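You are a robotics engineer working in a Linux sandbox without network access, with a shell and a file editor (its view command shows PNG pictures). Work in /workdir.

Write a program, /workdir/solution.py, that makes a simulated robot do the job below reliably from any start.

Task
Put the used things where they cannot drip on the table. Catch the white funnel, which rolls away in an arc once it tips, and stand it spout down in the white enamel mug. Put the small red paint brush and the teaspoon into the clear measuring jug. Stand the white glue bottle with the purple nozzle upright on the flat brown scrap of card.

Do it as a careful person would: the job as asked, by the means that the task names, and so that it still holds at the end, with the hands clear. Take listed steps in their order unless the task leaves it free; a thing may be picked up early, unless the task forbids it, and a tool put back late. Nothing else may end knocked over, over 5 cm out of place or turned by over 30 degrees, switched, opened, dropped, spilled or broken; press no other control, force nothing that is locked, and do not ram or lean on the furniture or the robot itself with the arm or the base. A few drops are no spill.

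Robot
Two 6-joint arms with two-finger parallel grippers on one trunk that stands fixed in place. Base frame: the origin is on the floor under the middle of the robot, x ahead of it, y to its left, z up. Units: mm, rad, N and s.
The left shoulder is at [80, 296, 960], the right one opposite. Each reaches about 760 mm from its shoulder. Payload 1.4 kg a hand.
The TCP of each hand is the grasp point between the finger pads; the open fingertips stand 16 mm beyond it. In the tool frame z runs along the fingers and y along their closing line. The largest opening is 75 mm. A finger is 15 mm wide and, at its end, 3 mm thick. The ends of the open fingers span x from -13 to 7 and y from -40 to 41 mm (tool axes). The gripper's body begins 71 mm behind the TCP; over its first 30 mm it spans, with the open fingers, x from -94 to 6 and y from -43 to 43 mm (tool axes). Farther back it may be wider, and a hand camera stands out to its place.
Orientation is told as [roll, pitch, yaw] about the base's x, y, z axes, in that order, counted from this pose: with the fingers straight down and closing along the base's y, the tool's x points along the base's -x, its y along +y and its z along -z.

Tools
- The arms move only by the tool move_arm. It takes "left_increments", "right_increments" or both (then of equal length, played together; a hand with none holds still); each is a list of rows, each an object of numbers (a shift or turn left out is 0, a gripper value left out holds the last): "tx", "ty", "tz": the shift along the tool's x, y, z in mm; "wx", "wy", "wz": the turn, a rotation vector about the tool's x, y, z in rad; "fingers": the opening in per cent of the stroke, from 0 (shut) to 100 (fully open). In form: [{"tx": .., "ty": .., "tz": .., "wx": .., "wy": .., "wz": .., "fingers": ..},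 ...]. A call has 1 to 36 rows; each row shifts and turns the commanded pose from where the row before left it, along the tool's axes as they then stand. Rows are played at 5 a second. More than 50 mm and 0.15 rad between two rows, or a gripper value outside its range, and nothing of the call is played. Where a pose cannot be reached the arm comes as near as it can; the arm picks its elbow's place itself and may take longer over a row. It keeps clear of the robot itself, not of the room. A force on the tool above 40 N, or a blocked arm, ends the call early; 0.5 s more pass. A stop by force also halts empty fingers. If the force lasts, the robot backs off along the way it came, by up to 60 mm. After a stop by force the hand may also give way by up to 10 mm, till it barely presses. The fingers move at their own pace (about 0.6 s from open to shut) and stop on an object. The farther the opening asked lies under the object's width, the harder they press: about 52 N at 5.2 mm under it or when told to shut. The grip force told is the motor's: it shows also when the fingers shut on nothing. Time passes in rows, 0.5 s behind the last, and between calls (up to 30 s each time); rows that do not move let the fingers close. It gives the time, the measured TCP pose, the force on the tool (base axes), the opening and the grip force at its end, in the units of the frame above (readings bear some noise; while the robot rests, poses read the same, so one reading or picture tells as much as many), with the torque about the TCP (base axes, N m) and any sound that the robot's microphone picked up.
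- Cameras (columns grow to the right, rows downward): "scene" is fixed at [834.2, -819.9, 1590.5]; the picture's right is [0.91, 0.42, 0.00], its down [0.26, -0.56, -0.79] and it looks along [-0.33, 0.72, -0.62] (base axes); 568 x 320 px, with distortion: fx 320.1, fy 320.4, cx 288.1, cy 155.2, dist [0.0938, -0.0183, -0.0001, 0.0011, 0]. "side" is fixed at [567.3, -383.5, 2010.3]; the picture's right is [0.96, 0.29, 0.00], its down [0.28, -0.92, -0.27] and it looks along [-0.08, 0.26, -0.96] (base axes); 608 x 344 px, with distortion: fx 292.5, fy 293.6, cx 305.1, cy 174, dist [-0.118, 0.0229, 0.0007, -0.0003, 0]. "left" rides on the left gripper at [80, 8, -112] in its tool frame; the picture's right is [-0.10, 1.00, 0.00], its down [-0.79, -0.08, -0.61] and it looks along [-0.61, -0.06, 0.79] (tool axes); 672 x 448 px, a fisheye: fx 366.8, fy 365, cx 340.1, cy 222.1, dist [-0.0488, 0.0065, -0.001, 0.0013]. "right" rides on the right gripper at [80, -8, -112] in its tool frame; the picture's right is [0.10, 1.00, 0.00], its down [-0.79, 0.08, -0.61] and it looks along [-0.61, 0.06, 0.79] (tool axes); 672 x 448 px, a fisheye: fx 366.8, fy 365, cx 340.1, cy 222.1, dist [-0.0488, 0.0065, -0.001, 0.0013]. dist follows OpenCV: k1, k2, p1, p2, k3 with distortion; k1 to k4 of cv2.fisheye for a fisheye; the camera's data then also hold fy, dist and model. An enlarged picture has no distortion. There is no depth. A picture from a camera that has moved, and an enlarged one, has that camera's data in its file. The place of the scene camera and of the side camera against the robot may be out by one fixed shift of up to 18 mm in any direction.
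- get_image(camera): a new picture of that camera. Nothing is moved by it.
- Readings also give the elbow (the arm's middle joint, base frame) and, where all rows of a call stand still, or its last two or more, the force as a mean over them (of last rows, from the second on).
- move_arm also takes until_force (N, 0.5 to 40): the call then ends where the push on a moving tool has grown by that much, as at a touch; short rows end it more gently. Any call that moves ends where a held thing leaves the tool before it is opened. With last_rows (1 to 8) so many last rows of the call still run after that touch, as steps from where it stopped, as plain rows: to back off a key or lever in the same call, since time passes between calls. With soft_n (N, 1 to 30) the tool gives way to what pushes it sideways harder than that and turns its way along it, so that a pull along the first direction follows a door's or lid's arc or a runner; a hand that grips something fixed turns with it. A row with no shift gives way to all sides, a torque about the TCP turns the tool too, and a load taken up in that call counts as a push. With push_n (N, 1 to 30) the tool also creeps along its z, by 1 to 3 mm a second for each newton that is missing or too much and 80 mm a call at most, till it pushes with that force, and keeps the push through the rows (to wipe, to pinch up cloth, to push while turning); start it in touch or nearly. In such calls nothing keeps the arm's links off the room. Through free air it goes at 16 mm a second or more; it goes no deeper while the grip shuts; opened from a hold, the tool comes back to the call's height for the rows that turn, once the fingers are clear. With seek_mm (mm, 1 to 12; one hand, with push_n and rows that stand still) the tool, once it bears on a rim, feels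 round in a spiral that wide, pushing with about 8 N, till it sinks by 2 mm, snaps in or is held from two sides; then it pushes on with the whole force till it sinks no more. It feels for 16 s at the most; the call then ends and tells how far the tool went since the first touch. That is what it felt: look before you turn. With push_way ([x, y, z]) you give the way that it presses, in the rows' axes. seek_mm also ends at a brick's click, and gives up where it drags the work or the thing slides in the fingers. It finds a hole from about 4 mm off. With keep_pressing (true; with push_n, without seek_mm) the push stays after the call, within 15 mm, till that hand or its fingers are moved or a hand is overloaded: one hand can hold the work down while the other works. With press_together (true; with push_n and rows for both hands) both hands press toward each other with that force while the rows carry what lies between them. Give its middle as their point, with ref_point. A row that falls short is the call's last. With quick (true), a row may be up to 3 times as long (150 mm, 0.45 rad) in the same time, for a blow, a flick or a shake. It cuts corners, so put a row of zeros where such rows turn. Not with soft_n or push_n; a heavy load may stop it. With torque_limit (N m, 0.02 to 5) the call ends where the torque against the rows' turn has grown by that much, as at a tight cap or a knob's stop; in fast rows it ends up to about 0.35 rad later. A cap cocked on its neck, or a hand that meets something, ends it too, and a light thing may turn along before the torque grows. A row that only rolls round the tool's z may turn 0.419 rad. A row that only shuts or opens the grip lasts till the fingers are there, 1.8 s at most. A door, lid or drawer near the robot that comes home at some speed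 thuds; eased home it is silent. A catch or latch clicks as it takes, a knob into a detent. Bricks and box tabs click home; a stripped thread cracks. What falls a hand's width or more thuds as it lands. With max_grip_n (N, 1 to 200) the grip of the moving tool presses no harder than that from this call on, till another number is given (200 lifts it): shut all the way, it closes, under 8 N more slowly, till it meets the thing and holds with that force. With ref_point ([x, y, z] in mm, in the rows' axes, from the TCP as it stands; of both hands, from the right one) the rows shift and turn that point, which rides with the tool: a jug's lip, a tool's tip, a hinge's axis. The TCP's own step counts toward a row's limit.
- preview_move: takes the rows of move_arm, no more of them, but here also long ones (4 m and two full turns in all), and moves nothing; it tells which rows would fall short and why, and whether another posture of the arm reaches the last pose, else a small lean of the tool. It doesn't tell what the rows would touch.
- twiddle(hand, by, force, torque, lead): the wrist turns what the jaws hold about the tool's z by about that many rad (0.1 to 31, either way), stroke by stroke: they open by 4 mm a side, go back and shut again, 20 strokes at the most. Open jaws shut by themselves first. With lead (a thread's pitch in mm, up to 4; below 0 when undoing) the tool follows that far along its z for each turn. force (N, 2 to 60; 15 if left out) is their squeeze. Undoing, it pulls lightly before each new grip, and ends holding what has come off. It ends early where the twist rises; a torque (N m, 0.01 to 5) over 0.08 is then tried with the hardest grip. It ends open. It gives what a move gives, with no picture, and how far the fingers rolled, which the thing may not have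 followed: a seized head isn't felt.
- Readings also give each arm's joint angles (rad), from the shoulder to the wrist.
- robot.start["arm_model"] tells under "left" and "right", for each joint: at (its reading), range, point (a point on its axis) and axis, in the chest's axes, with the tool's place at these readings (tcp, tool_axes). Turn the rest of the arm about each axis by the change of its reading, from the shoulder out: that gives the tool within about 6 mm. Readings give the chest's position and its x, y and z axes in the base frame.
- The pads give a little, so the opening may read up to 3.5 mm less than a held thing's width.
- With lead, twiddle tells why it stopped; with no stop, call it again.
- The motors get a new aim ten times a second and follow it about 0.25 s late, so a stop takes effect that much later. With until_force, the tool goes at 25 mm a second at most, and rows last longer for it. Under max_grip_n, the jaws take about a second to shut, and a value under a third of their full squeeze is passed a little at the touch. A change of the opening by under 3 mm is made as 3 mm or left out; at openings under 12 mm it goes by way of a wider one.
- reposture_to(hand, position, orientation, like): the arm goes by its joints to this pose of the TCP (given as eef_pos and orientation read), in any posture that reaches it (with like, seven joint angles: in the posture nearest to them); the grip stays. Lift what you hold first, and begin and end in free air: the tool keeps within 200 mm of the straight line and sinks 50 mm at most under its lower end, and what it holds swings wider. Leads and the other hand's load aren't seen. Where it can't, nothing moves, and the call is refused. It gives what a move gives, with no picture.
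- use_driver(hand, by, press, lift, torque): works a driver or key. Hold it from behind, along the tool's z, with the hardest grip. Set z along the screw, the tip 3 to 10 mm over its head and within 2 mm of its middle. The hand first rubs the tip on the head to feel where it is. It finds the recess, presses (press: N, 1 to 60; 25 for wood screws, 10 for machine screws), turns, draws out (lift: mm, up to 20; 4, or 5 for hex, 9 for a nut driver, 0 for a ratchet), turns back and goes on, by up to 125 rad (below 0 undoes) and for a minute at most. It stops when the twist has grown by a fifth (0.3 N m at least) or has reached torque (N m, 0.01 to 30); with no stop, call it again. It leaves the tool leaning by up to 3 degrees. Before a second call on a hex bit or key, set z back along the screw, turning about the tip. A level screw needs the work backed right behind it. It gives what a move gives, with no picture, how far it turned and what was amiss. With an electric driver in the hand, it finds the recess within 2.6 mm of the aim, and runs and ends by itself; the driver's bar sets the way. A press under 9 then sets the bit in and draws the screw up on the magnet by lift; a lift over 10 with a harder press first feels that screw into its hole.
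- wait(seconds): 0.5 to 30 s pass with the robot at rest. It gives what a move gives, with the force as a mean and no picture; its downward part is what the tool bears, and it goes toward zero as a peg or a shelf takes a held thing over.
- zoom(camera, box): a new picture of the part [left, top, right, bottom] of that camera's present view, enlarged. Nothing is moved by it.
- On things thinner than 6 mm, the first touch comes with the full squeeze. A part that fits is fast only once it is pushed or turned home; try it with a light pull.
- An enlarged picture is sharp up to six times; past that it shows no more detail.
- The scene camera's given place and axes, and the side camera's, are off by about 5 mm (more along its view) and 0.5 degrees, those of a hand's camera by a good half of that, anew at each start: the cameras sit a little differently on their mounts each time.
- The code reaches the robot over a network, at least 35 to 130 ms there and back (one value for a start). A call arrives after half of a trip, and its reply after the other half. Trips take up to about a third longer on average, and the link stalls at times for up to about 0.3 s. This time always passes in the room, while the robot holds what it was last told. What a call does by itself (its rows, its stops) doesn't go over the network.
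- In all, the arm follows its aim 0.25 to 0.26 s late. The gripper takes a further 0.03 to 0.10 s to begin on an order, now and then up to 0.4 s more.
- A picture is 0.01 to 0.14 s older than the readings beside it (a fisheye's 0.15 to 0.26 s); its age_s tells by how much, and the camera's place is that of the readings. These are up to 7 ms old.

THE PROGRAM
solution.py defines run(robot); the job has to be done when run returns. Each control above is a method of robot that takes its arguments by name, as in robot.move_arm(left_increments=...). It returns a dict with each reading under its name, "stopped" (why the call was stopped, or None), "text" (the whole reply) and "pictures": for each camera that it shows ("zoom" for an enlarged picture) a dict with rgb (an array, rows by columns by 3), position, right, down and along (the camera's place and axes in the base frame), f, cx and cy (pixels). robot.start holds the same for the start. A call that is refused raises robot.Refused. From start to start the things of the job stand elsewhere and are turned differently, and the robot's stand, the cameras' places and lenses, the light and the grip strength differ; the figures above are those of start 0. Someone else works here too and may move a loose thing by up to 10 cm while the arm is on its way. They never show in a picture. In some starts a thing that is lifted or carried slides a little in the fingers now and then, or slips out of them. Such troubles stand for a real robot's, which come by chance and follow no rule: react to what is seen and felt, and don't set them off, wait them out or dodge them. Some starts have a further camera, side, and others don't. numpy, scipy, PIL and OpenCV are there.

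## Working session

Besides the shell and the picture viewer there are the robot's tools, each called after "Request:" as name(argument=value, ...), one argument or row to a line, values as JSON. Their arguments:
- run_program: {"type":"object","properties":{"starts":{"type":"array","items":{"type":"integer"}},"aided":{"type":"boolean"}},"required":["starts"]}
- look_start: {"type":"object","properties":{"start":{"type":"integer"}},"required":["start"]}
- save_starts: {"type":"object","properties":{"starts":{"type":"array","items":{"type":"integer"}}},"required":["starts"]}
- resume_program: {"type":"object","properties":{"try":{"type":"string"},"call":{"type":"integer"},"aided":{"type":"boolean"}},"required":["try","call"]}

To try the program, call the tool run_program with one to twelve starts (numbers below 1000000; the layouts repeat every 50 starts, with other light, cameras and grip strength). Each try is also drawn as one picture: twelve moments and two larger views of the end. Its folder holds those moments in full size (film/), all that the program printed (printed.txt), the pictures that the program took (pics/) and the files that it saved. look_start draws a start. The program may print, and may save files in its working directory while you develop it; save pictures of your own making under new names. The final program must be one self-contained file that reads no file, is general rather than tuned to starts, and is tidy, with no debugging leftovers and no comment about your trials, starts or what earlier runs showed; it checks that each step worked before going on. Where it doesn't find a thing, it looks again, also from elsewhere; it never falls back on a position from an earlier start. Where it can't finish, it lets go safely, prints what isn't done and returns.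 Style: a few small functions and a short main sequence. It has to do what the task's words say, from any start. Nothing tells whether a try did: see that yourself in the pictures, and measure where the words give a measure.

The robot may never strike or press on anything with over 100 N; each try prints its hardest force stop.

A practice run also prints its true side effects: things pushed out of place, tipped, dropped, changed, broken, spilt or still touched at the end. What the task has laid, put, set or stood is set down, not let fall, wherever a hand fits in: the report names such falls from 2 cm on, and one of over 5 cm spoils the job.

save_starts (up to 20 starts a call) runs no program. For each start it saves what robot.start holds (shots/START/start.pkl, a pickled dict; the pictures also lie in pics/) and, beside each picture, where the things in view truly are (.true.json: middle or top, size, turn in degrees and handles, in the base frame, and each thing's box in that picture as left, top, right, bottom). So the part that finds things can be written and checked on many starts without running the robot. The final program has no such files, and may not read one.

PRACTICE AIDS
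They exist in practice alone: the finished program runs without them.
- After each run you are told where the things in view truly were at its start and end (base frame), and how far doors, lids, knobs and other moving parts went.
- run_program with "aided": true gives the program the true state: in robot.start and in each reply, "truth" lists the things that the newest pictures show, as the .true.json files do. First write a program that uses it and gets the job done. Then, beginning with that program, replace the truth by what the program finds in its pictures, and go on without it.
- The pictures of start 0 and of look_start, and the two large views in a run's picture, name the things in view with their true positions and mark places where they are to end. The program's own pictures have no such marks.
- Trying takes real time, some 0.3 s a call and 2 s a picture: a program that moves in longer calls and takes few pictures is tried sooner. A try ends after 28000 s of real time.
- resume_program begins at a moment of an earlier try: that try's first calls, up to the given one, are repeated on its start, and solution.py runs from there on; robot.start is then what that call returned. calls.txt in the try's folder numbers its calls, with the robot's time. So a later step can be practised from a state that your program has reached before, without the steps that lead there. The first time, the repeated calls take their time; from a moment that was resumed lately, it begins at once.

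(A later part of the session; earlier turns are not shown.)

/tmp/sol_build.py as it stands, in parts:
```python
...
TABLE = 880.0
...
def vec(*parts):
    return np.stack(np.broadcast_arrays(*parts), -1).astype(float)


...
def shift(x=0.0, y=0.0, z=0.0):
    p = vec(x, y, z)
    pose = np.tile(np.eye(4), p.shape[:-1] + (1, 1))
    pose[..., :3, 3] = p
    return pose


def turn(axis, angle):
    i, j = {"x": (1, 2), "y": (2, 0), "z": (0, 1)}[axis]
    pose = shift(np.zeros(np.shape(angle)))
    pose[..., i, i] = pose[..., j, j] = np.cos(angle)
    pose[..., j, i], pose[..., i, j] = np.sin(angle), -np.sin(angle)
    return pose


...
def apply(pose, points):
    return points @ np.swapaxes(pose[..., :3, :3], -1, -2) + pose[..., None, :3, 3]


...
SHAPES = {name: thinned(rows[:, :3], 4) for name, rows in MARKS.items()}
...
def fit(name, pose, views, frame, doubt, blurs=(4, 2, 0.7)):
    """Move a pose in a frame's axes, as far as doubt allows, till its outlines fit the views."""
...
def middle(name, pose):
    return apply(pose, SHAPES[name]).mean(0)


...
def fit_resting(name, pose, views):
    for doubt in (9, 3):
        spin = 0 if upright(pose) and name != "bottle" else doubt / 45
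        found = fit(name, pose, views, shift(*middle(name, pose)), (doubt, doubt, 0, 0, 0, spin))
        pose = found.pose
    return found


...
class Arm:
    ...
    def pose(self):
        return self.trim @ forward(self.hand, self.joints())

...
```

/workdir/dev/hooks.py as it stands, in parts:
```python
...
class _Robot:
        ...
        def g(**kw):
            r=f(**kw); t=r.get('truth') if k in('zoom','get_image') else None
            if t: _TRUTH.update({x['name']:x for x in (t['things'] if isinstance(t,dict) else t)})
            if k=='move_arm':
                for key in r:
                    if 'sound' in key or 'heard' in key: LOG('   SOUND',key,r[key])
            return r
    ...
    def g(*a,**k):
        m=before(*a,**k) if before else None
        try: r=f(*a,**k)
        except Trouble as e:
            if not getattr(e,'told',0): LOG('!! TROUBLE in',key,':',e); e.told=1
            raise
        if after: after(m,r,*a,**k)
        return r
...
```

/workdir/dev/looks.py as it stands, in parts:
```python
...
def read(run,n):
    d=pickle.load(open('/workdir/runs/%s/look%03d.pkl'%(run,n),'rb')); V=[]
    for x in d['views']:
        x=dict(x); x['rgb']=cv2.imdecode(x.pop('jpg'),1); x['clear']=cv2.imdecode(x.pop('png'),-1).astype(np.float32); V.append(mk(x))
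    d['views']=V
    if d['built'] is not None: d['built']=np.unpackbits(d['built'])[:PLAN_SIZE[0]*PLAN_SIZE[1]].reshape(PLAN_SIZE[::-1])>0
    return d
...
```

```bash
cd /workdir; cat dev/looks.py; cat dev/t_x.py; ls runs | tail -12; awk '/look 37/{p=1} p' runs/017_start29/log.txt | grep -v "reach\|route" | cut -c1-190 | head -90
```

```text
from lib import *
def read(run,n):
    d=pickle.load(open('/workdir/runs/%s/look%03d.pkl'%(run,n),'rb')); V=[]
    for x in d['views']:
        x=dict(x); x['rgb']=cv2.imdecode(x.pop('jpg'),1); x['clear']=cv2.imdecode(x.pop('png'),-1).astype(np.float32); V.append(mk(x))
    d['views']=V
    if d['built'] is not None: d['built']=np.unpackbits(d['built'])[:PLAN_SIZE[0]*PLAN_SIZE[1]].reshape(PLAN_SIZE[::-1])>0
    return d
if __name__=='__main__':
    out=[]
    for n in map(int,sys.argv[2].split(',')):
        d=read(sys.argv[1],n); cams=sys.argv[3].split(',') if len(sys.argv)>3 else None
        for v in d['views']:
            if cams and v.camera not in cams: continue
            im=np.ascontiguousarray(v.rgb)
            if len(sys.argv)>4:
                for name in sys.argv[4].split(','):
                    a=[a for a in d['arms'].values() if a['thing']==name]; P=a[0]['pose']@inv(a[0]['hold']) if a else d['things'][name]
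                    for q in v.project(outline(name,P,v,MARKS[name])[:,:3])[0]: cv2.circle(im,tuple(map(int,np.round(q))),1,(0,255,0),-1)
            im=cv2.resize(im,(600,345),interpolation=cv2.INTER_AREA); cv2.putText(im,'%d %s'%(n,v.camera),(5,18),0,0.6,(255,255,0),2); out.append(im)
    save('/tmp/a.png',sheet(out[:12],3))
from looks import *
def cell_from(run,n):
    d=read(run,n); c=load(0)[0]; c.things=dict(d['things']); c.done=set(d['done']); c.built=d['built']
    rows, columns = np.nonzero(c.built[::6, ::6] & ~(cv2.erode(c.built.astype(np.uint8), disc(15))[::6, ::6] > 0))
    c.fixtures = np.vstack([cells_to_points(6 * rows, 6 * columns, z) for z in np.arange(TABLE, TABLE + 370, 10)])
    for h,a in c.arms.items():
        x=d['arms'][h]; a.offset=x['offset']; a.mount=x['mount']; a.thing=x['thing']; a.hold=x['hold']
        P=forward(h,x['joints']-a.offset); a.command=P; R=Rotation.from_matrix((P@inv(DOWN))[:3,:3]).as_euler('xyz')
        a.reply={h+'_eef_pos':P[:3,3],h+'_orientation':R,h+'_grip_width':x['width']}; a.trim=x['pose']@inv(forward(h,x['joints']))
        if a.thing: a.grip=[g for g in GRIPS[a.thing] if g.width[0]<x['width']<g.width[1]][0]
    return c,d
def show(c,r):
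    print(r.name,r.arm.hand,r.grip.make.__name__,r.goal.base or r.goal.rise,'%.1f'%r.merit,'tool z',(c.where(r.name)@r.hold)[:3,2].round(2),(frame(c,r.goal)@r.down@r.hold)[:3,2].round(2),'down',r.down[:3,3].round(),r.down[:3,2].round(2))
if __name__=='__main__':
    c,d=cell_from('014_start23',3)
    for n in HOME: t=time.time(); show(c,choose(c,n)); print(time.time()-t)
015_start39
015_start44
016_start0
016_start23
016_start39
016_start44
017_start10
017_start20
017_start23
017_start24
017_start29
017_start42
 554  577   look 37 take sight 4 l [1.0 2.8 3.6] r [-0.9 0.3 0.4]
 554  577    locate spoon 0.59  moved 2.8 err [-15.5 -4.5 -1.6] true tilt 176 yaw -154.0 low -3
 554  577    own view 0.69 [4.8 3.0 -5.1]
 560  580     fingers r 0 6.40
 564  586   look 38 deliver pick_up 4 l [-1.0 2.9 5.0] r [-4.6 -1.4 -1.7]
 564  586    hold spoon w 6.40 m 0.56 0.68 change [-7.2 2.5 15.0] [0.3 -6.8 -0.1] err [-1.5 -2.3 -10.8] true tilt 168 yaw -153.0 low 40 est tilt 83
 564  586 CARRY spoon
 564  586 CHOOSE spoon
 564  588  plan spoon right by_handle 50 31.95 tool z [0.7 0.2 -0.7] [0.2 0.5 -0.8] down [474 -436 888] [0.2 1.0 0.0]
 576  597   look 39 carry check_way 4 l [-2.5 3.5 6.2] r [4.7 -0.4 2.2]
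 576  597    hold spoon w 6.40 m 0.54 0.58 change [0.6 0.4 -1.7] [0.3 1.0 0.6] err [-8.0 4.5 -10.7] true tilt 168 yaw -98.0 low 57 est tilt 91
 576  597 SET_DOWN ('right', 'by_handle', None)
 581  602   look 40 set_down check_way 4 l [-3.3 3.9 7.2] r [5.8 -0.7 2.4]
 581  602    hold spoon w 6.40 m 0.57 0.58 change [-0.7 0.2 -0.1] [-0.1 -0.7 -0.2] err [-8.0 3.6 -10.3] true tilt 168 yaw -97.0 low 25 est tilt 89
 585  604 LET_GO
 586  605     fingers r 32 32.50
 593  609 DELIVER spoon
 595  616   look 41 deliver update 14 l [-3.2 4.4 7.3] r [-1.2 1.7 0.3]
 595  616    locate jug 0.56  moved 0.0 err [-7.7 -6.4 1.5] true tilt 0 yaw 49.0 low 0
 595  616    locate bottle 0.64  moved 0.0 err [2.6 -7.4 0.5] true tilt 0 yaw -132.0 low 0
 595  619    locate spoon 0.46 first 0.38 false 0.42 moved 377.3 err [251 -263 -1.6] true tilt 176 yaw -95.0 low -3
 595  622    locate card 0.42 first 0.42 false 0.40 moved 0.0 err [58.0 -659 1.4] true tilt 0 yaw -90.0 low 0
 595  622 PICK_UP spoon
 595  622 CHOOSE spoon
 595  623 !! TROUBLE in choose : no way to move the spoon
 595  623 DELIVER spoon
 606  633   look 42 deliver update 14 l [-3.3 4.9 8.4] r [-2.3 1.6 0.4]
 606  633    locate jug 0.56  moved 0.0 err [-7.7 -6.4 1.5] true tilt 0 yaw 49.0 low 0
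 606  633    locate bottle 0.63  moved 0.0 err [2.6 -7.4 0.5] true tilt 0 yaw -132.0 low 0
 606  637    locate spoon 0.46 first 0.46 false 0.42 moved 0.1 err [251 -263 -1.6] true tilt 176 yaw -95.0 low -3
 606  640    locate card 0.42 first 0.42 false 0.41 moved 1.1 err [58.2 -658 1.4] true tilt 0 yaw -90.0 low 0
 606  640 PICK_UP spoon
 606  640 CHOOSE spoon
 606  640 !! TROUBLE in choose : no way to move the spoon
 606  640 DELIVER spoon
 616  650   look 43 deliver update 14 l [-4.5 5.7 10.0] r [-3.3 1.1 1.4]
 616  650    locate jug 0.57  moved 0.0 err [-7.7 -6.4 1.5] true tilt 0 yaw 49.0 low 0
 616  650    locate bottle 0.63  moved 0.0 err [2.6 -7.4 0.5] true tilt 0 yaw -132.0 low 0
 616  653    locate spoon 0.47 first 0.47 false 0.41 moved 0.3 err [250 -263 -1.6] true tilt 176 yaw -95.0 low -3
 616  657    locate card 0.43 first 0.43 false 0.41 moved 0.6 err [58.1 -659 1.4] true tilt 0 yaw -90.0 low 0
 616  657 PICK_UP spoon
 616  657 CHOOSE spoon
 616  657 !! TROUBLE in choose : no way to move the spoon
 616  657 DELIVER spoon
 626  667   look 44 deliver update 14 l [-5.3 5.9 11.5] r [-1.1 1.5 0.2]
 626  668    locate jug 0.56  moved 0.0 err [-7.7 -6.4 1.5] true tilt 0 yaw 49.0 low 0
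 626  668    locate bottle 0.62  moved 0.0 err [2.6 -7.4 0.5] true tilt 0 yaw -132.0 low 0
 626  672    locate spoon 0.46 first 0.46 false 0.42 moved 1.0 err [249 -263 -1.6] true tilt 176 yaw -95.0 low -3
 626  675    locate card 0.42 first 0.42 false 0.41 moved 0.1 err [58.1 -659 1.4] true tilt 0 yaw -90.0 low 0
 626  675 PICK_UP spoon
 626  675 CHOOSE spoon
 626  675 !! TROUBLE in choose : no way to move the spoon
 626  675 GIVE_UP spoon
 626  675 GIVE_UP spoon
 626  675 GIVE_UP spoon
 626  675 DELIVER bottle
 636  685   look 45 deliver update 14 l [-4.2 6.2 11.2] r [-1.3 1.3 -0.0]
 636  686    locate jug 0.57  moved 0.0 err [-7.7 -6.4 1.5] true tilt 0 yaw 49.0 low 0
 636  686    locate bottle 0.63  moved 0.0 err [2.6 -7.4 0.5] true tilt 0 yaw -132.0 low 0
 636  692    locate spoon 0.46 first 0.46 false 0.41 moved 2.1 err [251 -263 -1.6] true tilt 176 yaw -95.0 low -3
 636  695    locate card 0.44 first 0.44 false 0.41 moved 0.6 err [58.0 -659 1.4] true tilt 0 yaw -90.0 low 0
 636  695 PICK_UP bottle
 636  695 CHOOSE bottle
 636  697  plan bottle right by_body card 20.23 tool z [0.7 0.7 -0.2] [0.9 -0.3 -0.2] down [774 -508 883] [0.0 0.0 1.0]
 636  698  plan bottle right by_cap card 25.72 tool z [0.7 0.7 0.0] [1.0 -0.2 0.0] down [787 -519 883] [0.0 0.0 1.0]
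 636  698 TAKE ('right', 'by_cap', 'card')
 648  702     fingers r 70 70.30
 656  708   look 46 take sight 4 l [-2.3 5.2 9.1] r --
 656  714    locate bottle 0.44 first 0.44 false 0.39 moved 0.5 err [2.9 -7.7 0.5] true tilt 0 yaw -132.0 low 0
 656  714    own view 0.45 [-10.4 10.9 5.1]
 667  721   look 47 take sight 4 l [-2.6 4.7 9.1] r --
 667  727    locate bottle 0.48 first 0.48 false 0.41 moved 0.8 err [2.1 -7.8 0.5] true tilt 0 yaw -132.0 low 0
 667  727    own view 0.44 [-2.4 -6.0 0.6]
 678  732     fingers r 0 29.10
 682  736 !! TROUBLE in send : the right arm stopped: stopped in row 6 (right hand): the arm was blocked; the commanded pose is now the measured one
 682  736 DELIVER bottle
 683  736     fingers r 0 29.10
 683  736 CARRY bottle
 683  736 CHOOSE bottle
 683  737  plan bottle right by_cap card 31.73 tool z [0.7 0.7 -0.1] [1.0 -0.3 0.0] down [787 -519 883] [0.0 0.0 1.0]
 697  753   look 48 carry check_way 4 l [-2.7 5.1 8.8] r --
 697  754    hold bottle w 28.80 m 0.33 0.29 0.33 0.31 0.23 0.30 0.20 0.16 change [3.7 1.0 -1.3] [-0.1 1.1 0.2] err [-14.1 -6.6 1.4] true tilt 1 yaw 168.0 low 46 est tilt 0
 697  757    locate card 0.55 first 0.38 false 0.48 moved 31.6 err [31.1 -642 1.4] true tilt 0 yaw -90.0 low 0
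 697  757 CHOOSE bottle
 697  758  plan bottle right by_cap card 31.99 tool z [1.0 -0.3 0.0] [1.0 -0.1 0.0] down [760 -502 883] [-0.0 0.0 1.0]
 708  768   look 49 carry check_way 4 l [-2.1 4.5 7.5] r --
 708  768    hold bottle w 28.80 m 0.35 0.35 0.35 0.37 0.36 0.32 0.17 0.15 change [-0.6 0.0 2.4] [-0.3 -0.3 0.2] err [-14.7 -6.7 1.0] true tilt 0 yaw 179.0 low 61 est tilt 0
 708  772    locate card 0.50 first 0.50 false 0.35 moved 2.4 err [33.4 -643 1.4] true tilt 0 yaw -90.0 low 0
 708  772 SET_DOWN ('right', 'by_cap', 'card')
 718  782   look 50 set_down check_way 4 l [-0.8 4.9 6.3] r --
```

```bash
cd /workdir; awk '/DELIVER bottle/{p=1} p' runs/017_start20/log.txt | grep -v "route" | cut -c1-200 | head -90
```

```text
 400  356 DELIVER bottle
 407  366   look 24 deliver update 11 l [-2.3 -1.9 -0.6] r [-2.4 0.1 2.5]
 407  366    locate bottle 0.57  moved 0.7 err [-5.8 0.3 0.5] true tilt 0 yaw -129.0 low 0
 407  366    locate card 0.67  moved 0.0 err [-3.1 2.4 1.4] true tilt 0 yaw -90.0 low 0
 407  366 PICK_UP bottle
 407  366 CHOOSE bottle
 407  367  plan bottle left by_body card 31.99 tool z [0.6 0.7 -0.3] [0.9 -0.1 -0.3] down [726 193 883] [0.0 -0.0 1.0]
 407  368  plan bottle left by_cap card 25.95 tool z [1.0 -0.1 0.0] [0.8 0.5 0.0] down [726 192 883] [0.0 -0.0 1.0]
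 407  368 TAKE ('left', 'by_body', 'card')
 412  372     fingers l 75 74.80
 416  377   look 25 take sight 4 l -- r [-3.5 -0.5 2.4]
 416  391    locate bottle 0.42 first 0.43 false 0.17 moved 4.2 err [-7.8 4.0 0.5] true tilt 0 yaw -129.0 low 0
 416  391    own view 0.47 [0.5 1.4 3.0]
 424  393     reach l [0.4 1.1 1.5] gap 1.9 bias [0.0 0.1 0.5 -0.3 -0.2 0.2]
 427  396   look 26 take sight 4 l -- r [-3.2 0.8 1.4]
 427  402 !! TROUBLE in locate : the bottle is not to be seen
 427  402 DELIVER bottle
 427  402 LET_GO
 433  404     fingers l 75 74.80
 439  411   look 27 deliver update 11 l [-2.4 -2.2 -0.6] r [-3.6 0.6 1.6]
 439  411    locate bottle 0.58  moved 4.3 err [-5.7 0.2 0.5] true tilt 0 yaw -129.0 low 0
 439  411    locate card 0.67  moved 0.0 err [-3.1 2.4 1.4] true tilt 0 yaw -90.0 low 0
 439  411 PICK_UP bottle
 439  411 CHOOSE bottle
 439  413  plan bottle left by_body card 31.96 tool z [0.6 0.7 -0.4] [0.9 -0.3 -0.4] down [726 192 883] [0.0 -0.0 1.0]
 439  415  plan bottle left by_cap card 26.00 tool z [0.8 -0.5 -0.1] [0.9 -0.4 -0.1] down [726 192 883] [0.0 -0.0 1.0]
 439  415 TAKE ('left', 'by_body', 'card')
 443  416     fingers l 75 74.80
 448  420   look 28 take sight 4 l -- r [-4.4 0.5 1.9]
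 448  429    locate bottle 0.45 first 0.39 false 0.19 moved 4.0 err [-7.3 3.8 0.5] true tilt 0 yaw -129.0 low 0
 448  429    own view 0.51 [-0.4 0.8 2.0]
 448  429 !! TROUBLE in take : the bottle has moved
 448  429 DELIVER bottle
 448  429 LET_GO
 455  431     fingers l 75 74.80
 462  437   look 29 deliver update 11 l [-2.5 -2.7 -0.8] r [-4.2 -0.1 2.0]
 462  438    locate bottle 0.57 first 0.58 false 0.00 moved 4.6 err [-5.5 -0.5 0.5] true tilt 0 yaw -129.0 low 0
 462  438    locate card 0.67  moved 0.0 err [-3.1 2.4 1.4] true tilt 0 yaw -90.0 low 0
 462  438 PICK_UP bottle
 462  438 CHOOSE bottle
 462  439  plan bottle left by_body card 31.55 tool z [0.6 0.7 -0.4] [0.9 -0.1 -0.4] down [726 192 883] [0.0 -0.0 1.0]
 462  440  plan bottle left by_cap card 25.99 tool z [0.6 0.7 -0.3] [1.0 -0.0 -0.3] down [726 192 883] [0.0 -0.0 1.0]
 462  440 TAKE ('left', 'by_body', 'card')
 466  441     fingers l 75 74.80
 471  445   look 30 take sight 4 l -- r [-5.1 0.2 2.9]
 471  453    locate bottle 0.44 first 0.44 false 0.17 moved 5.3 err [-8.0 4.1 0.5] true tilt 0 yaw -129.0 low 0
 471  453    own view 0.50 [-0.4 0.2 2.3]
 478  455     reach l [-0.0 0.9 -0.8] gap 1.4 bias [0.1 0.2 0.8 -1.1 -0.3 0.4]
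 481  458   look 31 take sight 4 l -- r [-4.9 -0.3 2.6]
 481  466    locate bottle 0.42 first 0.42 false 0.22 moved 1.4 err [-7.1 3.1 0.5] true tilt 0 yaw -129.0 low 0
 481  466    own view 0.38 [2.1 2.4 -0.7]
 481  466 !! TROUBLE in take : the bottle has moved
 481  466 DELIVER bottle
 481  466 LET_GO
 488  468     fingers l 75 74.80
 494  475   look 32 deliver update 11 l [-1.8 -2.5 -1.9] r [-3.5 0.4 1.4]
 494  477    locate bottle 0.57 first 0.58 false 0.00 moved 3.5 err [-6.1 -0.2 0.5] true tilt 0 yaw -129.0 low 0
 494  477    locate card 0.67  moved 0.0 err [-3.1 2.4 1.4] true tilt 0 yaw -90.0 low 0
 494  477 PICK_UP bottle
 494  477 CHOOSE bottle
 494  478  plan bottle left by_body card 31.97 tool z [0.6 0.7 -0.3] [0.9 0.1 -0.3] down [726 192 883] [0.0 -0.0 1.0]
 494  480  plan bottle left by_cap card 25.97 tool z [0.6 0.8 -0.1] [0.9 -0.4 -0.1] down [726 192 883] [0.0 -0.0 1.0]
 494  480 TAKE ('left', 'by_body', 'card')
 499  482     fingers l 75 74.80
 504  486   look 33 take sight 4 l -- r [-3.3 -0.1 1.3]
 504  491    locate bottle 0.38 first 0.41 false 0.17 moved 7.3 err [-6.3 7.0 0.5] true tilt 0 yaw -129.0 low 0
 504  491    own view 0.50 [-1.0 -0.6 3.4]
 511  493     reach l [2.9 1.1 -1.6] gap 3.5 bias [0.0 0.7 0.1 -0.4 -0.1 0.2]
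 514  497   look 34 take sight 4 l -- r [-3.6 -0.2 1.0]
 514  502    locate bottle 0.45 first 0.44 false 0.20 moved 3.6 err [-7.3 3.5 0.5] true tilt 0 yaw -129.0 low 0
 514  502    own view 0.47 [0.7 1.5 1.4]
 514  502 !! TROUBLE in take : the bottle has moved
 514  502 DELIVER bottle
 514  502 LET_GO
 520  504     fingers l 75 74.80
 527  510   look 35 deliver update 11 l [-2.0 -2.2 -1.1] r [-3.7 -0.6 1.2]
 527  511    locate bottle 0.57 first 0.58 false 0.00 moved 3.9 err [-5.9 -0.2 0.5] true tilt 0 yaw -129.0 low 0
 527  511    locate card 0.67  moved 0.0 err [-3.1 2.4 1.4] true tilt 0 yaw -90.0 low 0
 527  511 PICK_UP bottle
 527  511 CHOOSE bottle
 527  512  plan bottle left by_body card 31.58 tool z [0.6 0.7 -0.3] [0.9 0.4 -0.3] down [726 192 883] [0.0 -0.0 1.0]
 527  513  plan bottle left by_cap card 25.99 tool z [0.8 0.6 -0.0] [1.0 -0.0 -0.0] down [726 192 883] [0.0 -0.0 1.0]
 527  513 TAKE ('left', 'by_body', 'card')
 532  515     fingers l 75 74.80
 537  519   look 36 take sight 4 l -- r [-3.6 -1.1 1.4]
 537  527    locate bottle 0.43 first 0.41 false 0.16 moved 4.3 err [-8.1 3.5 0.5] true tilt 0 yaw -129.0 low 0
 537  527    own view 0.48 [0.8 1.5 2.0]
 545  529     reach l [-0.8 0.7 -1.0] gap 1.4 bias [0.4 0.2 0.7 -0.7 -0.5 0.4]
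 547  533   look 37 take sight 4 l -- r [-3.5 -1.6 1.6]
 547  540    locate bottle 0.36 first 0.37 false 0.23 moved 5.4 err [-5.6 -1.2 0.5] true tilt 0 yaw -129.0 low 0
```

View /workdir/start0/pics/000_scene.png

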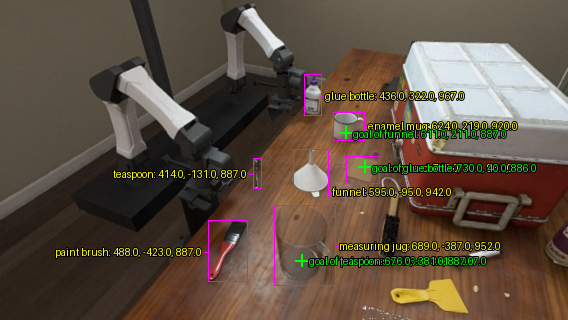

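```bash
cd /workdir/dev; python looks.py 017_start20 25,26,33 left,right,scene,side bottle; awk '/look 37/{p=1} p' ../runs/017_start20/log.txt | grep -v "route" | cut -c1-200 | head -70
```

```text
 547  533   look 37 take sight 4 l -- r [-3.5 -1.6 1.6]
 547  540    locate bottle 0.36 first 0.37 false 0.23 moved 5.4 err [-5.6 -1.2 0.5] true tilt 0 yaw -129.0 low 0
 547  540    own view 0.38 [-4.2 5.3 -0.2]
 547  540 !! TROUBLE in take : the bottle has moved
 547  540 DELIVER bottle
 547  540 LET_GO
 554  541     fingers l 75 74.80
 561  548   look 38 deliver update 11 l [-2.6 -2.2 -0.6] r [-2.9 -1.4 0.6]
 561  548    locate bottle 0.58  moved 1.2 err [-5.9 -0.1 0.5] true tilt 0 yaw -129.0 low 0
 561  549    locate card 0.67  moved 0.0 err [-3.1 2.4 1.4] true tilt 0 yaw -90.0 low 0
 561  549 PICK_UP bottle
 561  549 CHOOSE bottle
 561  550  plan bottle left by_body card 31.71 tool z [0.6 0.7 -0.4] [0.9 -0.1 -0.4] down [726 192 883] [0.0 -0.0 1.0]
 561  553  plan bottle left by_cap card 25.99 tool z [0.9 0.5 -0.2] [1.0 -0.2 -0.2] down [726 192 883] [0.0 -0.0 1.0]
 561  553 TAKE ('left', 'by_body', 'card')
 565  554     fingers l 75 74.80
 570  558   look 39 take sight 4 l -- r [-3.4 -1.8 1.0]
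 570  564    locate bottle 0.43 first 0.43 false 0.16 moved 4.7 err [-7.6 4.2 0.5] true tilt 0 yaw -129.0 low 0
 570  564    own view 0.49 [0.2 0.7 2.2]
 578  566     reach l [-2.0 1.9 0.1] gap 2.8 bias [0.1 0.1 0.2 0.1 -0.3 0.2]
 580  569   look 40 take sight 4 l -- r [-3.5 -1.7 1.1]
 580  577    locate bottle 0.42 first 0.42 false 0.16 moved 1.6 err [-7.3 5.8 0.5] true tilt 0 yaw -129.0 low 0
 580  577    own view 0.53 [0.5 0.5 0.2]
 587  579     reach l [-1.3 0.6 -0.7] gap 1.6 bias [0.2 -0.0 0.3 0.3 -0.5 0.2]
 588  579     reach l [1.7 -0.9 -0.1] gap 1.9 bias [-0.0 0.4 -0.2 0.6 -0.1 0.0]
 590  580     fingers l 0 41.40
 593  582     reach l [2.1 1.1 2.8] gap 3.7 bias [0.2 -1.5 -1.2 -2.5 0.7 0.0]
 595  585   look 41 deliver pick_up 4 l -- r [-2.9 -1.2 0.5]
 595  586    hold bottle w 41.40 m 0.47 0.45 0.44 0.47 0.42 0.48 0.37 0.38 change [-0.7 -3.2 -1.3] [0.1 -0.2 0.4] err [-6.1 3.2 3.0] true tilt 1 yaw -130.0 low 45 est tilt 1
 595  586 CARRY bottle
 595  586 CHOOSE bottle
 595  588  plan bottle left by_body card 31.99 tool z [0.7 0.6 -0.4] [0.9 0.1 -0.4] down [726 192 883] [0.0 -0.0 1.0]
 604  594     reach l [-2.0 1.2 -0.5] gap 2.4 bias [0.2 -0.5 -1.2 -2.7 0.1 -0.5]
 607  598   look 42 carry check_way 5 l -- r [-3.0 -1.4 0.5]
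 607  598    hold bottle w 41.40 m 0.57 0.57 change [4.5 1.0 2.2] [-0.0 0.6 -0.2] err [-2.9 2.2 2.8] true tilt 1 yaw -167.0 low 55 est tilt 0
 607  598    locate card 0.51  moved 0.8 err [-2.9 1.7 1.4] true tilt 0 yaw -90.0 low 0
 607  598 SET_DOWN ('left', 'by_body', 'card')
 608  599     reach l [-2.0 -0.5 4.3] gap 4.8 bias [0.1 -1.2 -0.8 -2.6 0.1 -0.1]
 611  600     reach l [0.6 -0.7 0.5] gap 1.1 bias [-0.1 -2.5 -0.8 -3.1 0.3 0.1]
 614  604   look 43 set_down check_way 4 l -- r [-2.8 -2.0 0.3]
 614  604    hold bottle w 41.40 m 0.54 0.51 change [1.7 0.6 0.7] [-0.1 0.0 0.1] err [-3.5 2.9 1.5] true tilt 0 yaw -167.0 low 19 est tilt 0
 614  607    locate card 0.60 first 0.42 false 0.43 moved 795.6 err [-204 -768 1.4] true tilt 0 yaw -90.0 low 0
 618  609 !! TROUBLE in set_down : the bottle or its goal has moved
 618  609 DELIVER bottle
 619  610     fingers l 0 41.40
 619  610 CARRY bottle
 619  610 CHOOSE bottle
 619  610  plan bottle left by_body 50 27.20 tool z [0.9 0.1 -0.4] [0.9 0.3 -0.4] down [441 -102 881] [0.0 0.0 1.0]
 626  615     reach l [0.3 -0.7 -5.4] gap 5.5 bias [-0.0 -1.4 -1.3 -0.7 2.1 0.3]
 628  619   look 44 carry check_way 5 l -- r [-3.3 -2.2 0.7]
 628  619    hold bottle w 41.40 m 0.50 0.51 0.50 0.51 0.51 0.51 0.28 0.29 change [-2.3 -1.8 1.5] [-0.0 -0.2 0.1] err [-0.9 1.1 2.9] true tilt 2 yaw -155.0 low 55 est tilt 1
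 628  619 SET_DOWN ('left', 'by_body', None)
 630  620     reach l [-1.0 0.2 -3.9] gap 4.0 bias [-0.1 -1.9 0.3 -1.5 1.8 -0.0]
 632  621     reach l [-0.7 -1.0 3.6] gap 3.8 bias [-0.1 -1.9 -0.7 -0.5 1.3 -0.3]
 634  624   look 45 set_down check_way 4 l -- r [-3.2 -1.8 0.9]
 634  624    hold bottle w 41.40 m 0.46 0.45 0.45 0.46 0.45 0.46 0.26 0.41 change [0.9 0.2 -0.4] [-0.2 -0.1 0.3] err [-1.2 -0.7 2.2] true tilt 2 yaw -155.0 low 13 est tilt 1
 639  627 LET_GO
 640  628     fingers l 75 75.00
 649  631 DELIVER bottle
 651  637   look 46 deliver update 11 l [-1.5 -2.5 -1.4] r [-2.5 -1.8 0.3]
 651  637    locate bottle 0.59  moved 1.5 err [-2.4 -2.5 1.5] true tilt 0 yaw -155.0 low 0
 651  644    locate card 0.66 first 0.46 false 0.46 moved 796.9 err [-2.9 2.5 1.4] true tilt 0 yaw -90.0 low 0
 651  644 PICK_UP bottle
 651  644 CHOOSE bottle
 651  646  plan bottle left by_cap card 25.99 tool z [0.5 -0.8 -0.0] [0.9 0.4 -0.0] down [726 193 883] [0.0 0.0 1.0]
 651  647 TAKE ('left', 'by_cap', 'card')
 658  648     fingers l 70 70.00
 666  653   look 47 take sight 4 l -- r [-2.0 -0.9 -0.3]
 666  666    locate bottle 0.47 first 0.47 false 0.19 moved 0.9 err [-3.1 -3.0 1.5] true tilt 0 yaw -155.0 low 0
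 666  666    own view 0.53 [-4.2 -1.6 5.6]
```

View /tmp/a.png

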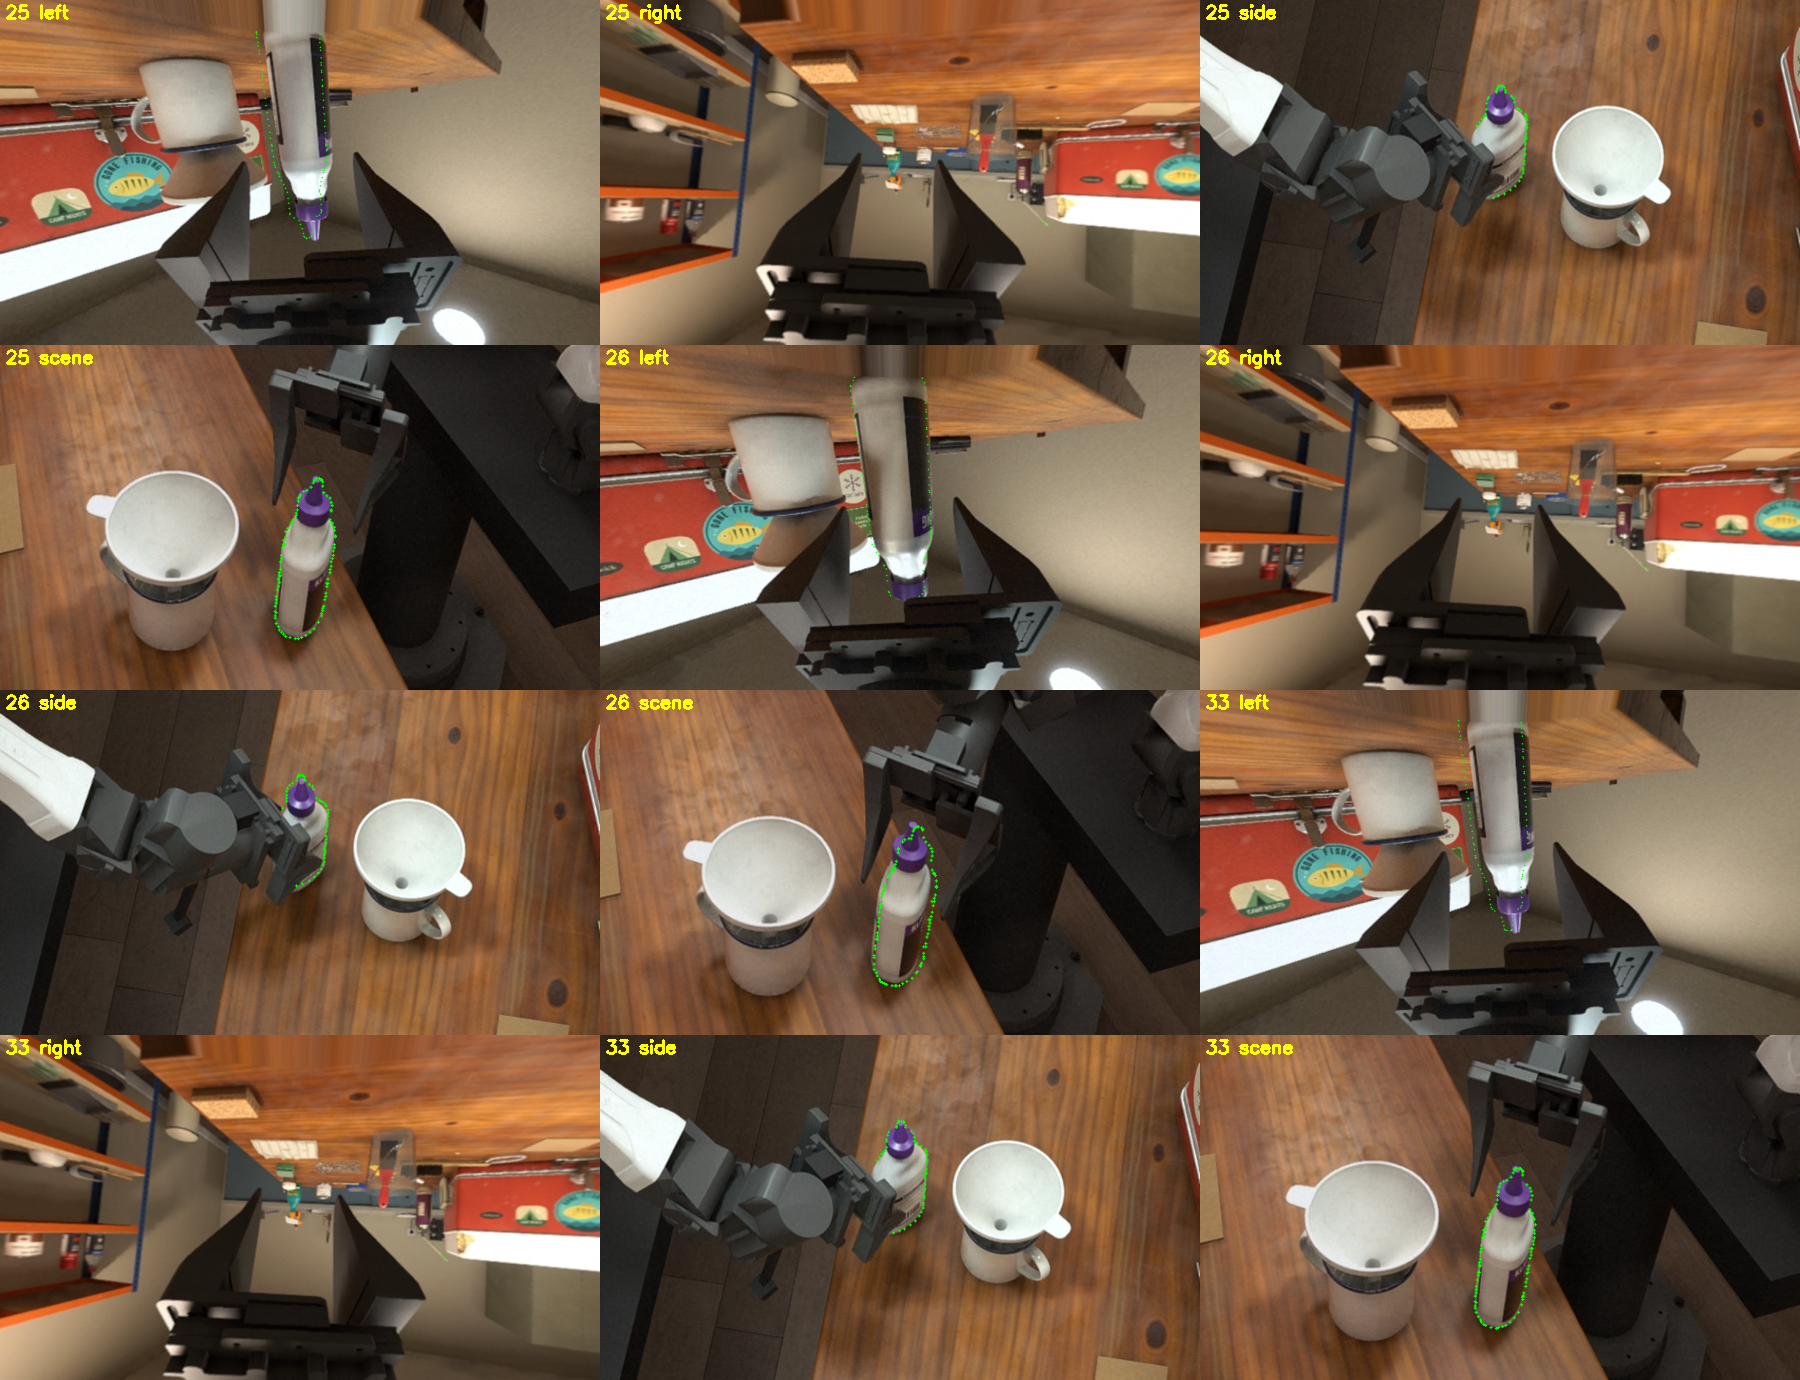

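```bash
cd /workdir; grep -n "GIVE_UP" -A6 runs/017_start42/log.txt | head -30 | cut -c1-180; echo; grep -h "TROUBLE" runs/017_start24/log.txt | cut -c1-150 | head -20; cat dev/lib.py | head -60; cat dev/t_seek.py; cat dev/x_spoon.py
```

```text
196: 336  365 GIVE_UP funnel
197- 336  366     fingers l 0 6.00
198- 336  366 CARRY funnel
199- 336  366 CHOOSE funnel
200- 336  366 !! TROUBLE in choose : no way to move the funnel
201: 336  366 GIVE_UP funnel
202- 337  366     fingers l 0 6.00
203- 337  366 CARRY funnel
204- 337  366 CHOOSE funnel
205- 337  366 !! TROUBLE in choose : no way to move the funnel
206: 337  366 GIVE_UP funnel
207- 338  367     fingers l 0 6.00
208- 338  367 CARRY funnel
209- 338  367 CHOOSE funnel
210- 338  367 !! TROUBLE in choose : no way to move the funnel
211- 338  367 DELIVER brush
212- 339  368     fingers l 0 6.00
--
364:1131 1129 GIVE_UP brush
365-1138 1131     fingers l 0 5.30
366:1138 1131 GIVE_UP brush
367-1138 1132     fingers l 0 5.30
368:1138 1132 GIVE_UP brush
369-1139 1132     fingers l 0 5.30
370-1139 1132 DELIVER spoon
371-1140 1133     fingers l 0 5.30
372-1142 1138   look 34 deliver update 14 l [-2.3 -0.1 2.3] r [-2.5 -0.7 3.5]
373-1142 1143 !! TROUBLE in locate : the funnel is not to be seen
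374-1142 1148     route 2
--

 359  380 !! TROUBLE in take : the bottle has moved
 392  427 !! TROUBLE in take : the bottle has moved
 424  459 !! TROUBLE in take : the bottle has moved
 458  499 !! TROUBLE in locate : the bottle is not to be seen
 490  529 !! TROUBLE in locate : the bottle is not to be seen
 532  577 !! TROUBLE in take : the bottle has moved
 567  613 !! TROUBLE in locate : the bottle is not to be seen
 600  644 !! TROUBLE in take : the bottle has moved
 635  688 !! TROUBLE in locate : the bottle is not to be seen
import pickle, json, glob, time, sys, types, os
def build(extra=()):
    src=''.join(open(f).read() for f in sorted(glob.glob('/workdir/src/*.py')))
    m=types.ModuleType('sol'); m.__file__='/tmp/sol_build.py'; open('/tmp/sol_build.py','w').write(src)
    exec(compile(src,'/tmp/sol_build.py','exec'),m.__dict__); sys.modules['sol']=m
    return m
S=build()
globals().update({k:v for k,v in S.__dict__.items() if not k.startswith('__')})
STARTS=[0,2,4,9,11,12,24,25,30,33,38,44]
def mk(d):
    v=object.__new__(S.View); v.__dict__.update(d); v.cues={}
    if 'open' in d: v.clear=v.__dict__.pop('open')*np.float32(3000)
    return v
def load(s,drop_side=False,run=None):
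    p=sorted(glob.glob(f'/workdir/runs/{run or "*"}_start{s}/log.pkl'))[-1]
    L=pickle.load(open(p,'rb'))
    r=types.SimpleNamespace(start=L['start'])
    if drop_side: r.start['pictures'].pop('side',None)
    cell=S.Cell(r)
    f=[mk(d) for d in L['fixed'] if d['camera'] in cell.fixed]; v=[mk(d) for d in L['views']]
    return cell,f,v
def truth(s):
    out={}
    for p in glob.glob(f'/workdir/shots/{s%50}/pics/*.true.json'):
        for t in json.load(open(p))['things']: out[t['name']]=t
    return out
OFF={'funnel':10,'enamel mug':16,'measuring jug':14.5}
NAMES={'funnel':'funnel','mug':'enamel mug','jug':'measuring jug','bottle':'glue bottle','brush':'paint brush','spoon':'teaspoon','card':'scrap card'}
def true_pose(s,name):
    t=truth(s)[NAMES[name]]; y=np.radians(t['yaw']); o=OFF.get(t['name'],0)
    return S.on_table(t['centre'][0]-o*np.cos(y),t['centre'][1]-o*np.sin(y),y)
def save(path,img):
    cv2.imwrite(path,np.clip(img,0,255).astype(np.uint8)[...,::-1] if img.ndim==3 else np.clip(img,0,255).astype(np.uint8))
def sheet(imgs,cols,w=None):
    if w: imgs=[cv2.resize(i,(w,int(i.shape[0]*w/i.shape[1])),interpolation=cv2.INTER_AREA) for i in imgs]
    imgs=[np.dstack([i]*3) if i.ndim==2 else i for i in imgs]
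    H=max(i.shape[0] for i in imgs); W=max(i.shape[1] for i in imgs); rows=(len(imgs)+cols-1)//cols
    out=np.zeros((rows*H,cols*W,3),np.uint8)
    for k,i in enumerate(imgs): out[k//cols*H:k//cols*H+i.shape[0],k%cols*W:k%cols*W+i.shape[1]]=np.clip(i,0,255)
    return out
np.set_printoptions(precision=2,suppress=True,linewidth=200)
def cached(s): return [mk(d) for d in pickle.load(open(f'/tmp/cache/{s}.pkl','rb'))]

def draw(view,name,pose,col=(0,255,0),scale=1,crop=None):
    """crop round the thing with the outline marks"""
    p,d=view.project(apply(pose,SHAPES[name])); lo,hi=p.min(0),p.max(0); c=(lo+hi)/2; r=max((hi-lo).max()*0.62,20)
    k=(crop or 300)/(2*r); M=np.array([[k,0,-k*(c[0]-r)],[0,k,-k*(c[1]-r)]])
    im=cv2.warpAffine((view.rgb*(0.6+0.4*(view.clear>2900)[...,None])).astype(np.uint8),M,(crop or 300,)*2,flags=cv2.INTER_CUBIC)
    own=outline(name,pose,view,MARKS[name])
    for q in view.project(own[:,:3])[0]: cv2.circle(im,tuple(map(int,np.round(M@[*q,1]))),1,col,-1)
    return im,len(own)
from lib import *
for s in STARTS[int(sys.argv[1])::2]:
    V=cached(s); o=[]
    if len(sys.argv)>2: V=[v for v in V if v.camera in sys.argv[2].split(',')]
    t=time.time(); cell=load(s)[0]; cell.built=built_up(V)
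    for name in PARTS:
        try:
            cell.locate(name,V); p=cell.things[name]; T=true_pose(s,name)@RESTS[name][0][0]
            o.append('%s %.2f d%.0f a%.0f'%(name[:3],match(name,p,V),norm(middle(name,p)-middle(name,T)),np.degrees(norm(to_six(inv(p)@T)[3:]))))
        except Trouble as e: o.append(str(e))
    print(s,' | '.join(o),'%.0fs'%(time.time()-t),flush=True)

_dump=lambda *a:None
def _tr(c):
    _TRUTH.clear(); c.robot.get_image(camera='scene'); t=_TRUTH.get('teaspoon')
    return t
def _run(robot):
    c=Cell(robot); c.raise_arms(); c.survey(); arm=c.arms['right']; rng=np.random.default_rng(int(c.things['spoon'][0,3]*10)); out=open('x.txt','w')
    for k in range(26):
        try:
            h=rng.choice([85,95,105,115,122]); lean=rng.choice([0.9,1.15,1.4,1.57,1.9]); side=rng.choice([0,0,0,0.3,-0.3]); flip=rng.choice([-1,1]); force=rng.choice([200,200,12])
            g=Family(by_handle,(h,h+.01),(side,side+.001),(lean,lean+.001),(flip,flip*1.01),opening=32,width=(-1,14))
            job=plan(c,arm,'spoon',g,handy('spoon',arm))
            if job.merit==-np.inf:
                g=Family(by_handle,(h,h+.01),(-.3,.3),(1,2.1),(-1,1),opening=32,width=(-1,14)); job=plan(c,arm,'spoon',g,handy('spoon',arm))
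                if job.merit==-np.inf: continue
            t0=_tr(c); robot.move_arm(right_increments=[{'fingers':43}],max_grip_n=float(force))
            take(c,job); w=arm.width(); t1=_tr(c); T=arm.pose(); bias=(arm.command-read_pose(arm.reply,'right'))[:3,3]
            tips=apply(T,vec([7,7,-8,-8],[6,-6,6,-6],16))[:,2]-TABLE
            arm.reach(LIFT@arm.pose()); 
            try: check_hold(c,arm,c.look(around(arm.pose())))
            except Trouble: pass
            t2=_tr(c); H=job.hold
            f=lambda t:'%d/%.0f'%(t['tilt'],t['foot_top_z'][0]-880) if t else '--'
            ok=t2 and t2['foot_top_z'][0]>890
            print('OK  ' if ok else 'MISS','h',h,'lean %.2f side %.2f'%(np.arccos(-H[2,2]),np.arctan2(-H[1,2],-H[0,2])),'wedge->bowl' if H[2,0]>0 else 'cam->bowl  ','F',force,'w %.1f %.1f'%(w,arm.width()),'tilt/low',f(t0),f(t1),f(t2),'tips',_fmt(tips),'lead',_fmt(bias),'m %.2f'%max([x.match for x in _FITS] or [0]),file=out,flush=True)
            if ok:
                job=plan(c,arm,'spoon',g,handy('spoon',arm))
                if job.merit>-np.inf:
                    c.travel(arm,inverse('right',job.above@job.hold)); tool=job.down@arm.hold; arm.reach(tool,60,4,1); c.things['spoon']=job.down
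                else: arm.slide(arm.solve(inv(LIFT)@arm.pose()))
                let_go(arm)
                c.things['spoon']=on_table(*c.things['spoon'][:2,3],np.arctan2(*-c.things['spoon'][1::-1,2]))@shift(-70)@RESTS['spoon'][0][0]
                c.locate('spoon',c.look(around(c.things['spoon'])))
            else:
                let_go(arm); c.park(arm); c.locate('spoon',c.look())
        except Trouble as e:
            print('trouble',e,file=out,flush=True)
            try:
                if arm.grip: let_go(arm)
                c.park(arm); c.locate('spoon',c.look())
            except Trouble as e: print('trouble2',e,file=out,flush=True)
```

```bash
cd /workdir; cat dev/t_plan.py; ls /workdir /workdir/dev /tmp/*.pkl /tmp/cache* 2>/dev/null | head -80; du -sh runs; df -h /workdir | tail -1
```

```text
from lib import *
def put(a,q,w=75):
    T=forward(a.hand,q); a.command=T; a.reply=dict(a.reply); a.reply[a.hand+'_eef_pos']=T[:3,3]; a.reply[a.hand+'_orientation']=Rotation.from_matrix((T@DOWN)[:3,:3]).as_euler('xyz'); a.reply[a.hand+'_grip_width']=w
def fake(s):
    r=types.SimpleNamespace(start=pickle.load(open(f'/workdir/shots/{s}/start.pkl','rb')))
    cell=Cell(r); cell.fixtures=np.zeros((0,3))
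    for n in NAMES: cell.things[n]=true_pose(s,n)@RESTS[n][0][0]
    for a in cell.arms.values(): put(a,mirrored(a.hand,PARKED))
    return cell
def play(cell,name):
    o=[]
    for k in range(5):
        try: j=choose(cell,name)
        except Trouble: return o+['FAIL']
        a=j.arm; H=j.hold; side=np.arctan2(-H[1,2],-H[0,2])
        o.append('%s%s>%s %.0f'%(a.hand[0],j.grip.make.__name__[3:6],j.goal.base or ('tab' if j.goal.rise else 'air'),j.merit)+(' s%.2f h%.0f'%(side,H[2,3]) if name in('spoon','brush') else '')+(' z%.0f'%j.down[2,3] if j.goal.base=='jug' else ''))
        D=frame(cell,j.goal)@j.down
        if not j.goal.rise:
            a.thing,a.hold,a.grip=name,H,j.grip; put(a,inverse(a.hand,D@H),16); p=plan(cell,cell.other(a),name,RIM,GOALS[name]); o.append('rim %.0f'%p.merit)
            a.thing=a.grip=None; put(a,mirrored(a.hand,PARKED))
            if p.merit==-np.inf: return o+['FAIL']
            j=p; D=frame(cell,j.goal)@j.down
        cell.things[name]=D
        if j.goal is GOALS[name]:
            if name=='brush':
                z=D[:3,2]; az=np.arctan2(z[1],z[0]); off=(j.down[:2,3]@[np.cos(az),np.sin(az)]); cell.things[name]=shift(*D[:2,3],885)@stood(0,0,0,az,np.arctan2(51-off,140),0); o.append('az%.1f o%.0f'%(az,off))
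            cell.done.add(name); return o
        cell.laid[name]+=1
    return o+['FAIL']
if __name__=='__main__':
  names=sys.argv[3].split(',') if len(sys.argv)>3 else list(HOME); move=len(sys.argv)>4
  for s in range(int(sys.argv[1]),int(sys.argv[2])):
    cell=fake(s); o=[]; rng=np.random.default_rng(s)
    for n in HOME:
        if n in names:
            if move:
                for _ in range(50):
                    a=rng.uniform(0,6.3); P=shift(80*np.cos(a),80*np.sin(a))@cell.things[n]
                    if min(cKDTree(apply(cell.things[m],SHAPES[m])[:,:2]).query(apply(P,SHAPES[n])[:,:2])[0].min() for m in NAMES if m!=n)>15: cell.things[n]=P; break
            o.append(n[:3]+': '+' '.join(play(cell,n)))
        elif n=='funnel': cell.things[n]=cell.things['mug']@shift(z=5)
    print(s,' | '.join(o),flush=True)
/tmp/reg0.pkl
/tmp/reg10.pkl
/tmp/reg14.pkl

/tmp/cache:
0.pkl
11.pkl
12.pkl
2.pkl
24.pkl
25.pkl
30.pkl
33.pkl
38.pkl
4.pkl
44.pkl
9.pkl
fits.pkl

/workdir:
build.sh
dev
pics
runs
shots
solution.py
src
start0

/workdir/dev:
__pycache__
cam.py
hooks.py
kin.py
lib.py
looks.py
main_aided.py
main_survey.py
mkcache.py
reg.py
sheet.py
summ.py
t_crop.py
t_fit.py
t_fused.py
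t_handy.py
t_height.py
t_hold.py
t_hull.py
t_model.py
t_over.py
t_plan.py
t_rank.py
t_rank2.py
t_seek.py
t_seek2.py
t_settle.py
t_shape.py
t_shape2.py
t_shots.py
t_show.py
t_spin.py
t_x.py
x_spoon.py
4.7G	runs
/dev/vda        252G  7.3G   74G   9% /
```

```bash
cd /workdir/dev; cat > t_flip.py <<'E'
from looks import *
for n in (37,41,42):
    d=read('017_start29',n); t=d['truth']['teaspoon']; V=[v for v in d['views'] if getattr(v,'charted',True)]
    P0=d['things']['spoon']; m=middle('spoon',P0)
    if n>37: P0=read('017_start29',41)['things']['spoon']
    print(n,t)
    for flip in (0,np.pi):
        P=P0@turn('z',flip); f=fit_resting('spoon',P,V); g=f
        for k in range(3): g=fit('spoon',g.pose,V,shift(*middle('spoon',g.pose))@turn('z',np.arctan2(*g.pose[1::-1,2])),(3,3,4,0,0.08,0.03))
        e=apply(g.pose,vec(0,0,[0,140]))[:,2]-TABLE
        print(flip,'%.2f %.2f'%(f.match,g.match),e, apply(g.pose,SHAPES['spoon'])[:,2].min()-TABLE)
E
python t_flip.py
```

```text
37 {'name': 'teaspoon', 'centre': [662.0, -458.0, 888.0], 'size': [140.0, 29.0, 14.0], 'yaw': -154.0, 'tilt': 176, 'foot_top_z': [877.0, 899.0], 'handles': [[679.0, -449.0, 889.0]]}
0 0.60 0.59 [-8.84 15.62] -11.980755647872115
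3.141592653589793 0.52 0.56 [-7.83 37.81] -10.642099367226706
41 {'name': 'teaspoon', 'centre': [494.0, -375.0, 888.0], 'size': [140.0, 29.0, 14.0], 'yaw': -95.0, 'tilt': 176, 'foot_top_z': [877.0, 899.0], 'handles': [[496.0, -356.0, 889.0]]}
0 0.40 0.48 [ 0.11 10.82] -5.348911241165638
3.141592653589793 0.47 0.59 [ 0.82 14.12] -2.39514725665299
42 {'name': 'teaspoon', 'centre': [494.0, -375.0, 888.0], 'size': [140.0, 29.0, 14.0], 'yaw': -95.0, 'tilt': 176, 'foot_top_z': [877.0, 899.0], 'handles': [[496.0, -356.0, 889.0]]}
0 0.38 0.50 [0.77 2.23] -6.212471795635906
3.141592653589793 0.46 0.59 [ 0.41 14.26] -2.7683980683306117
```

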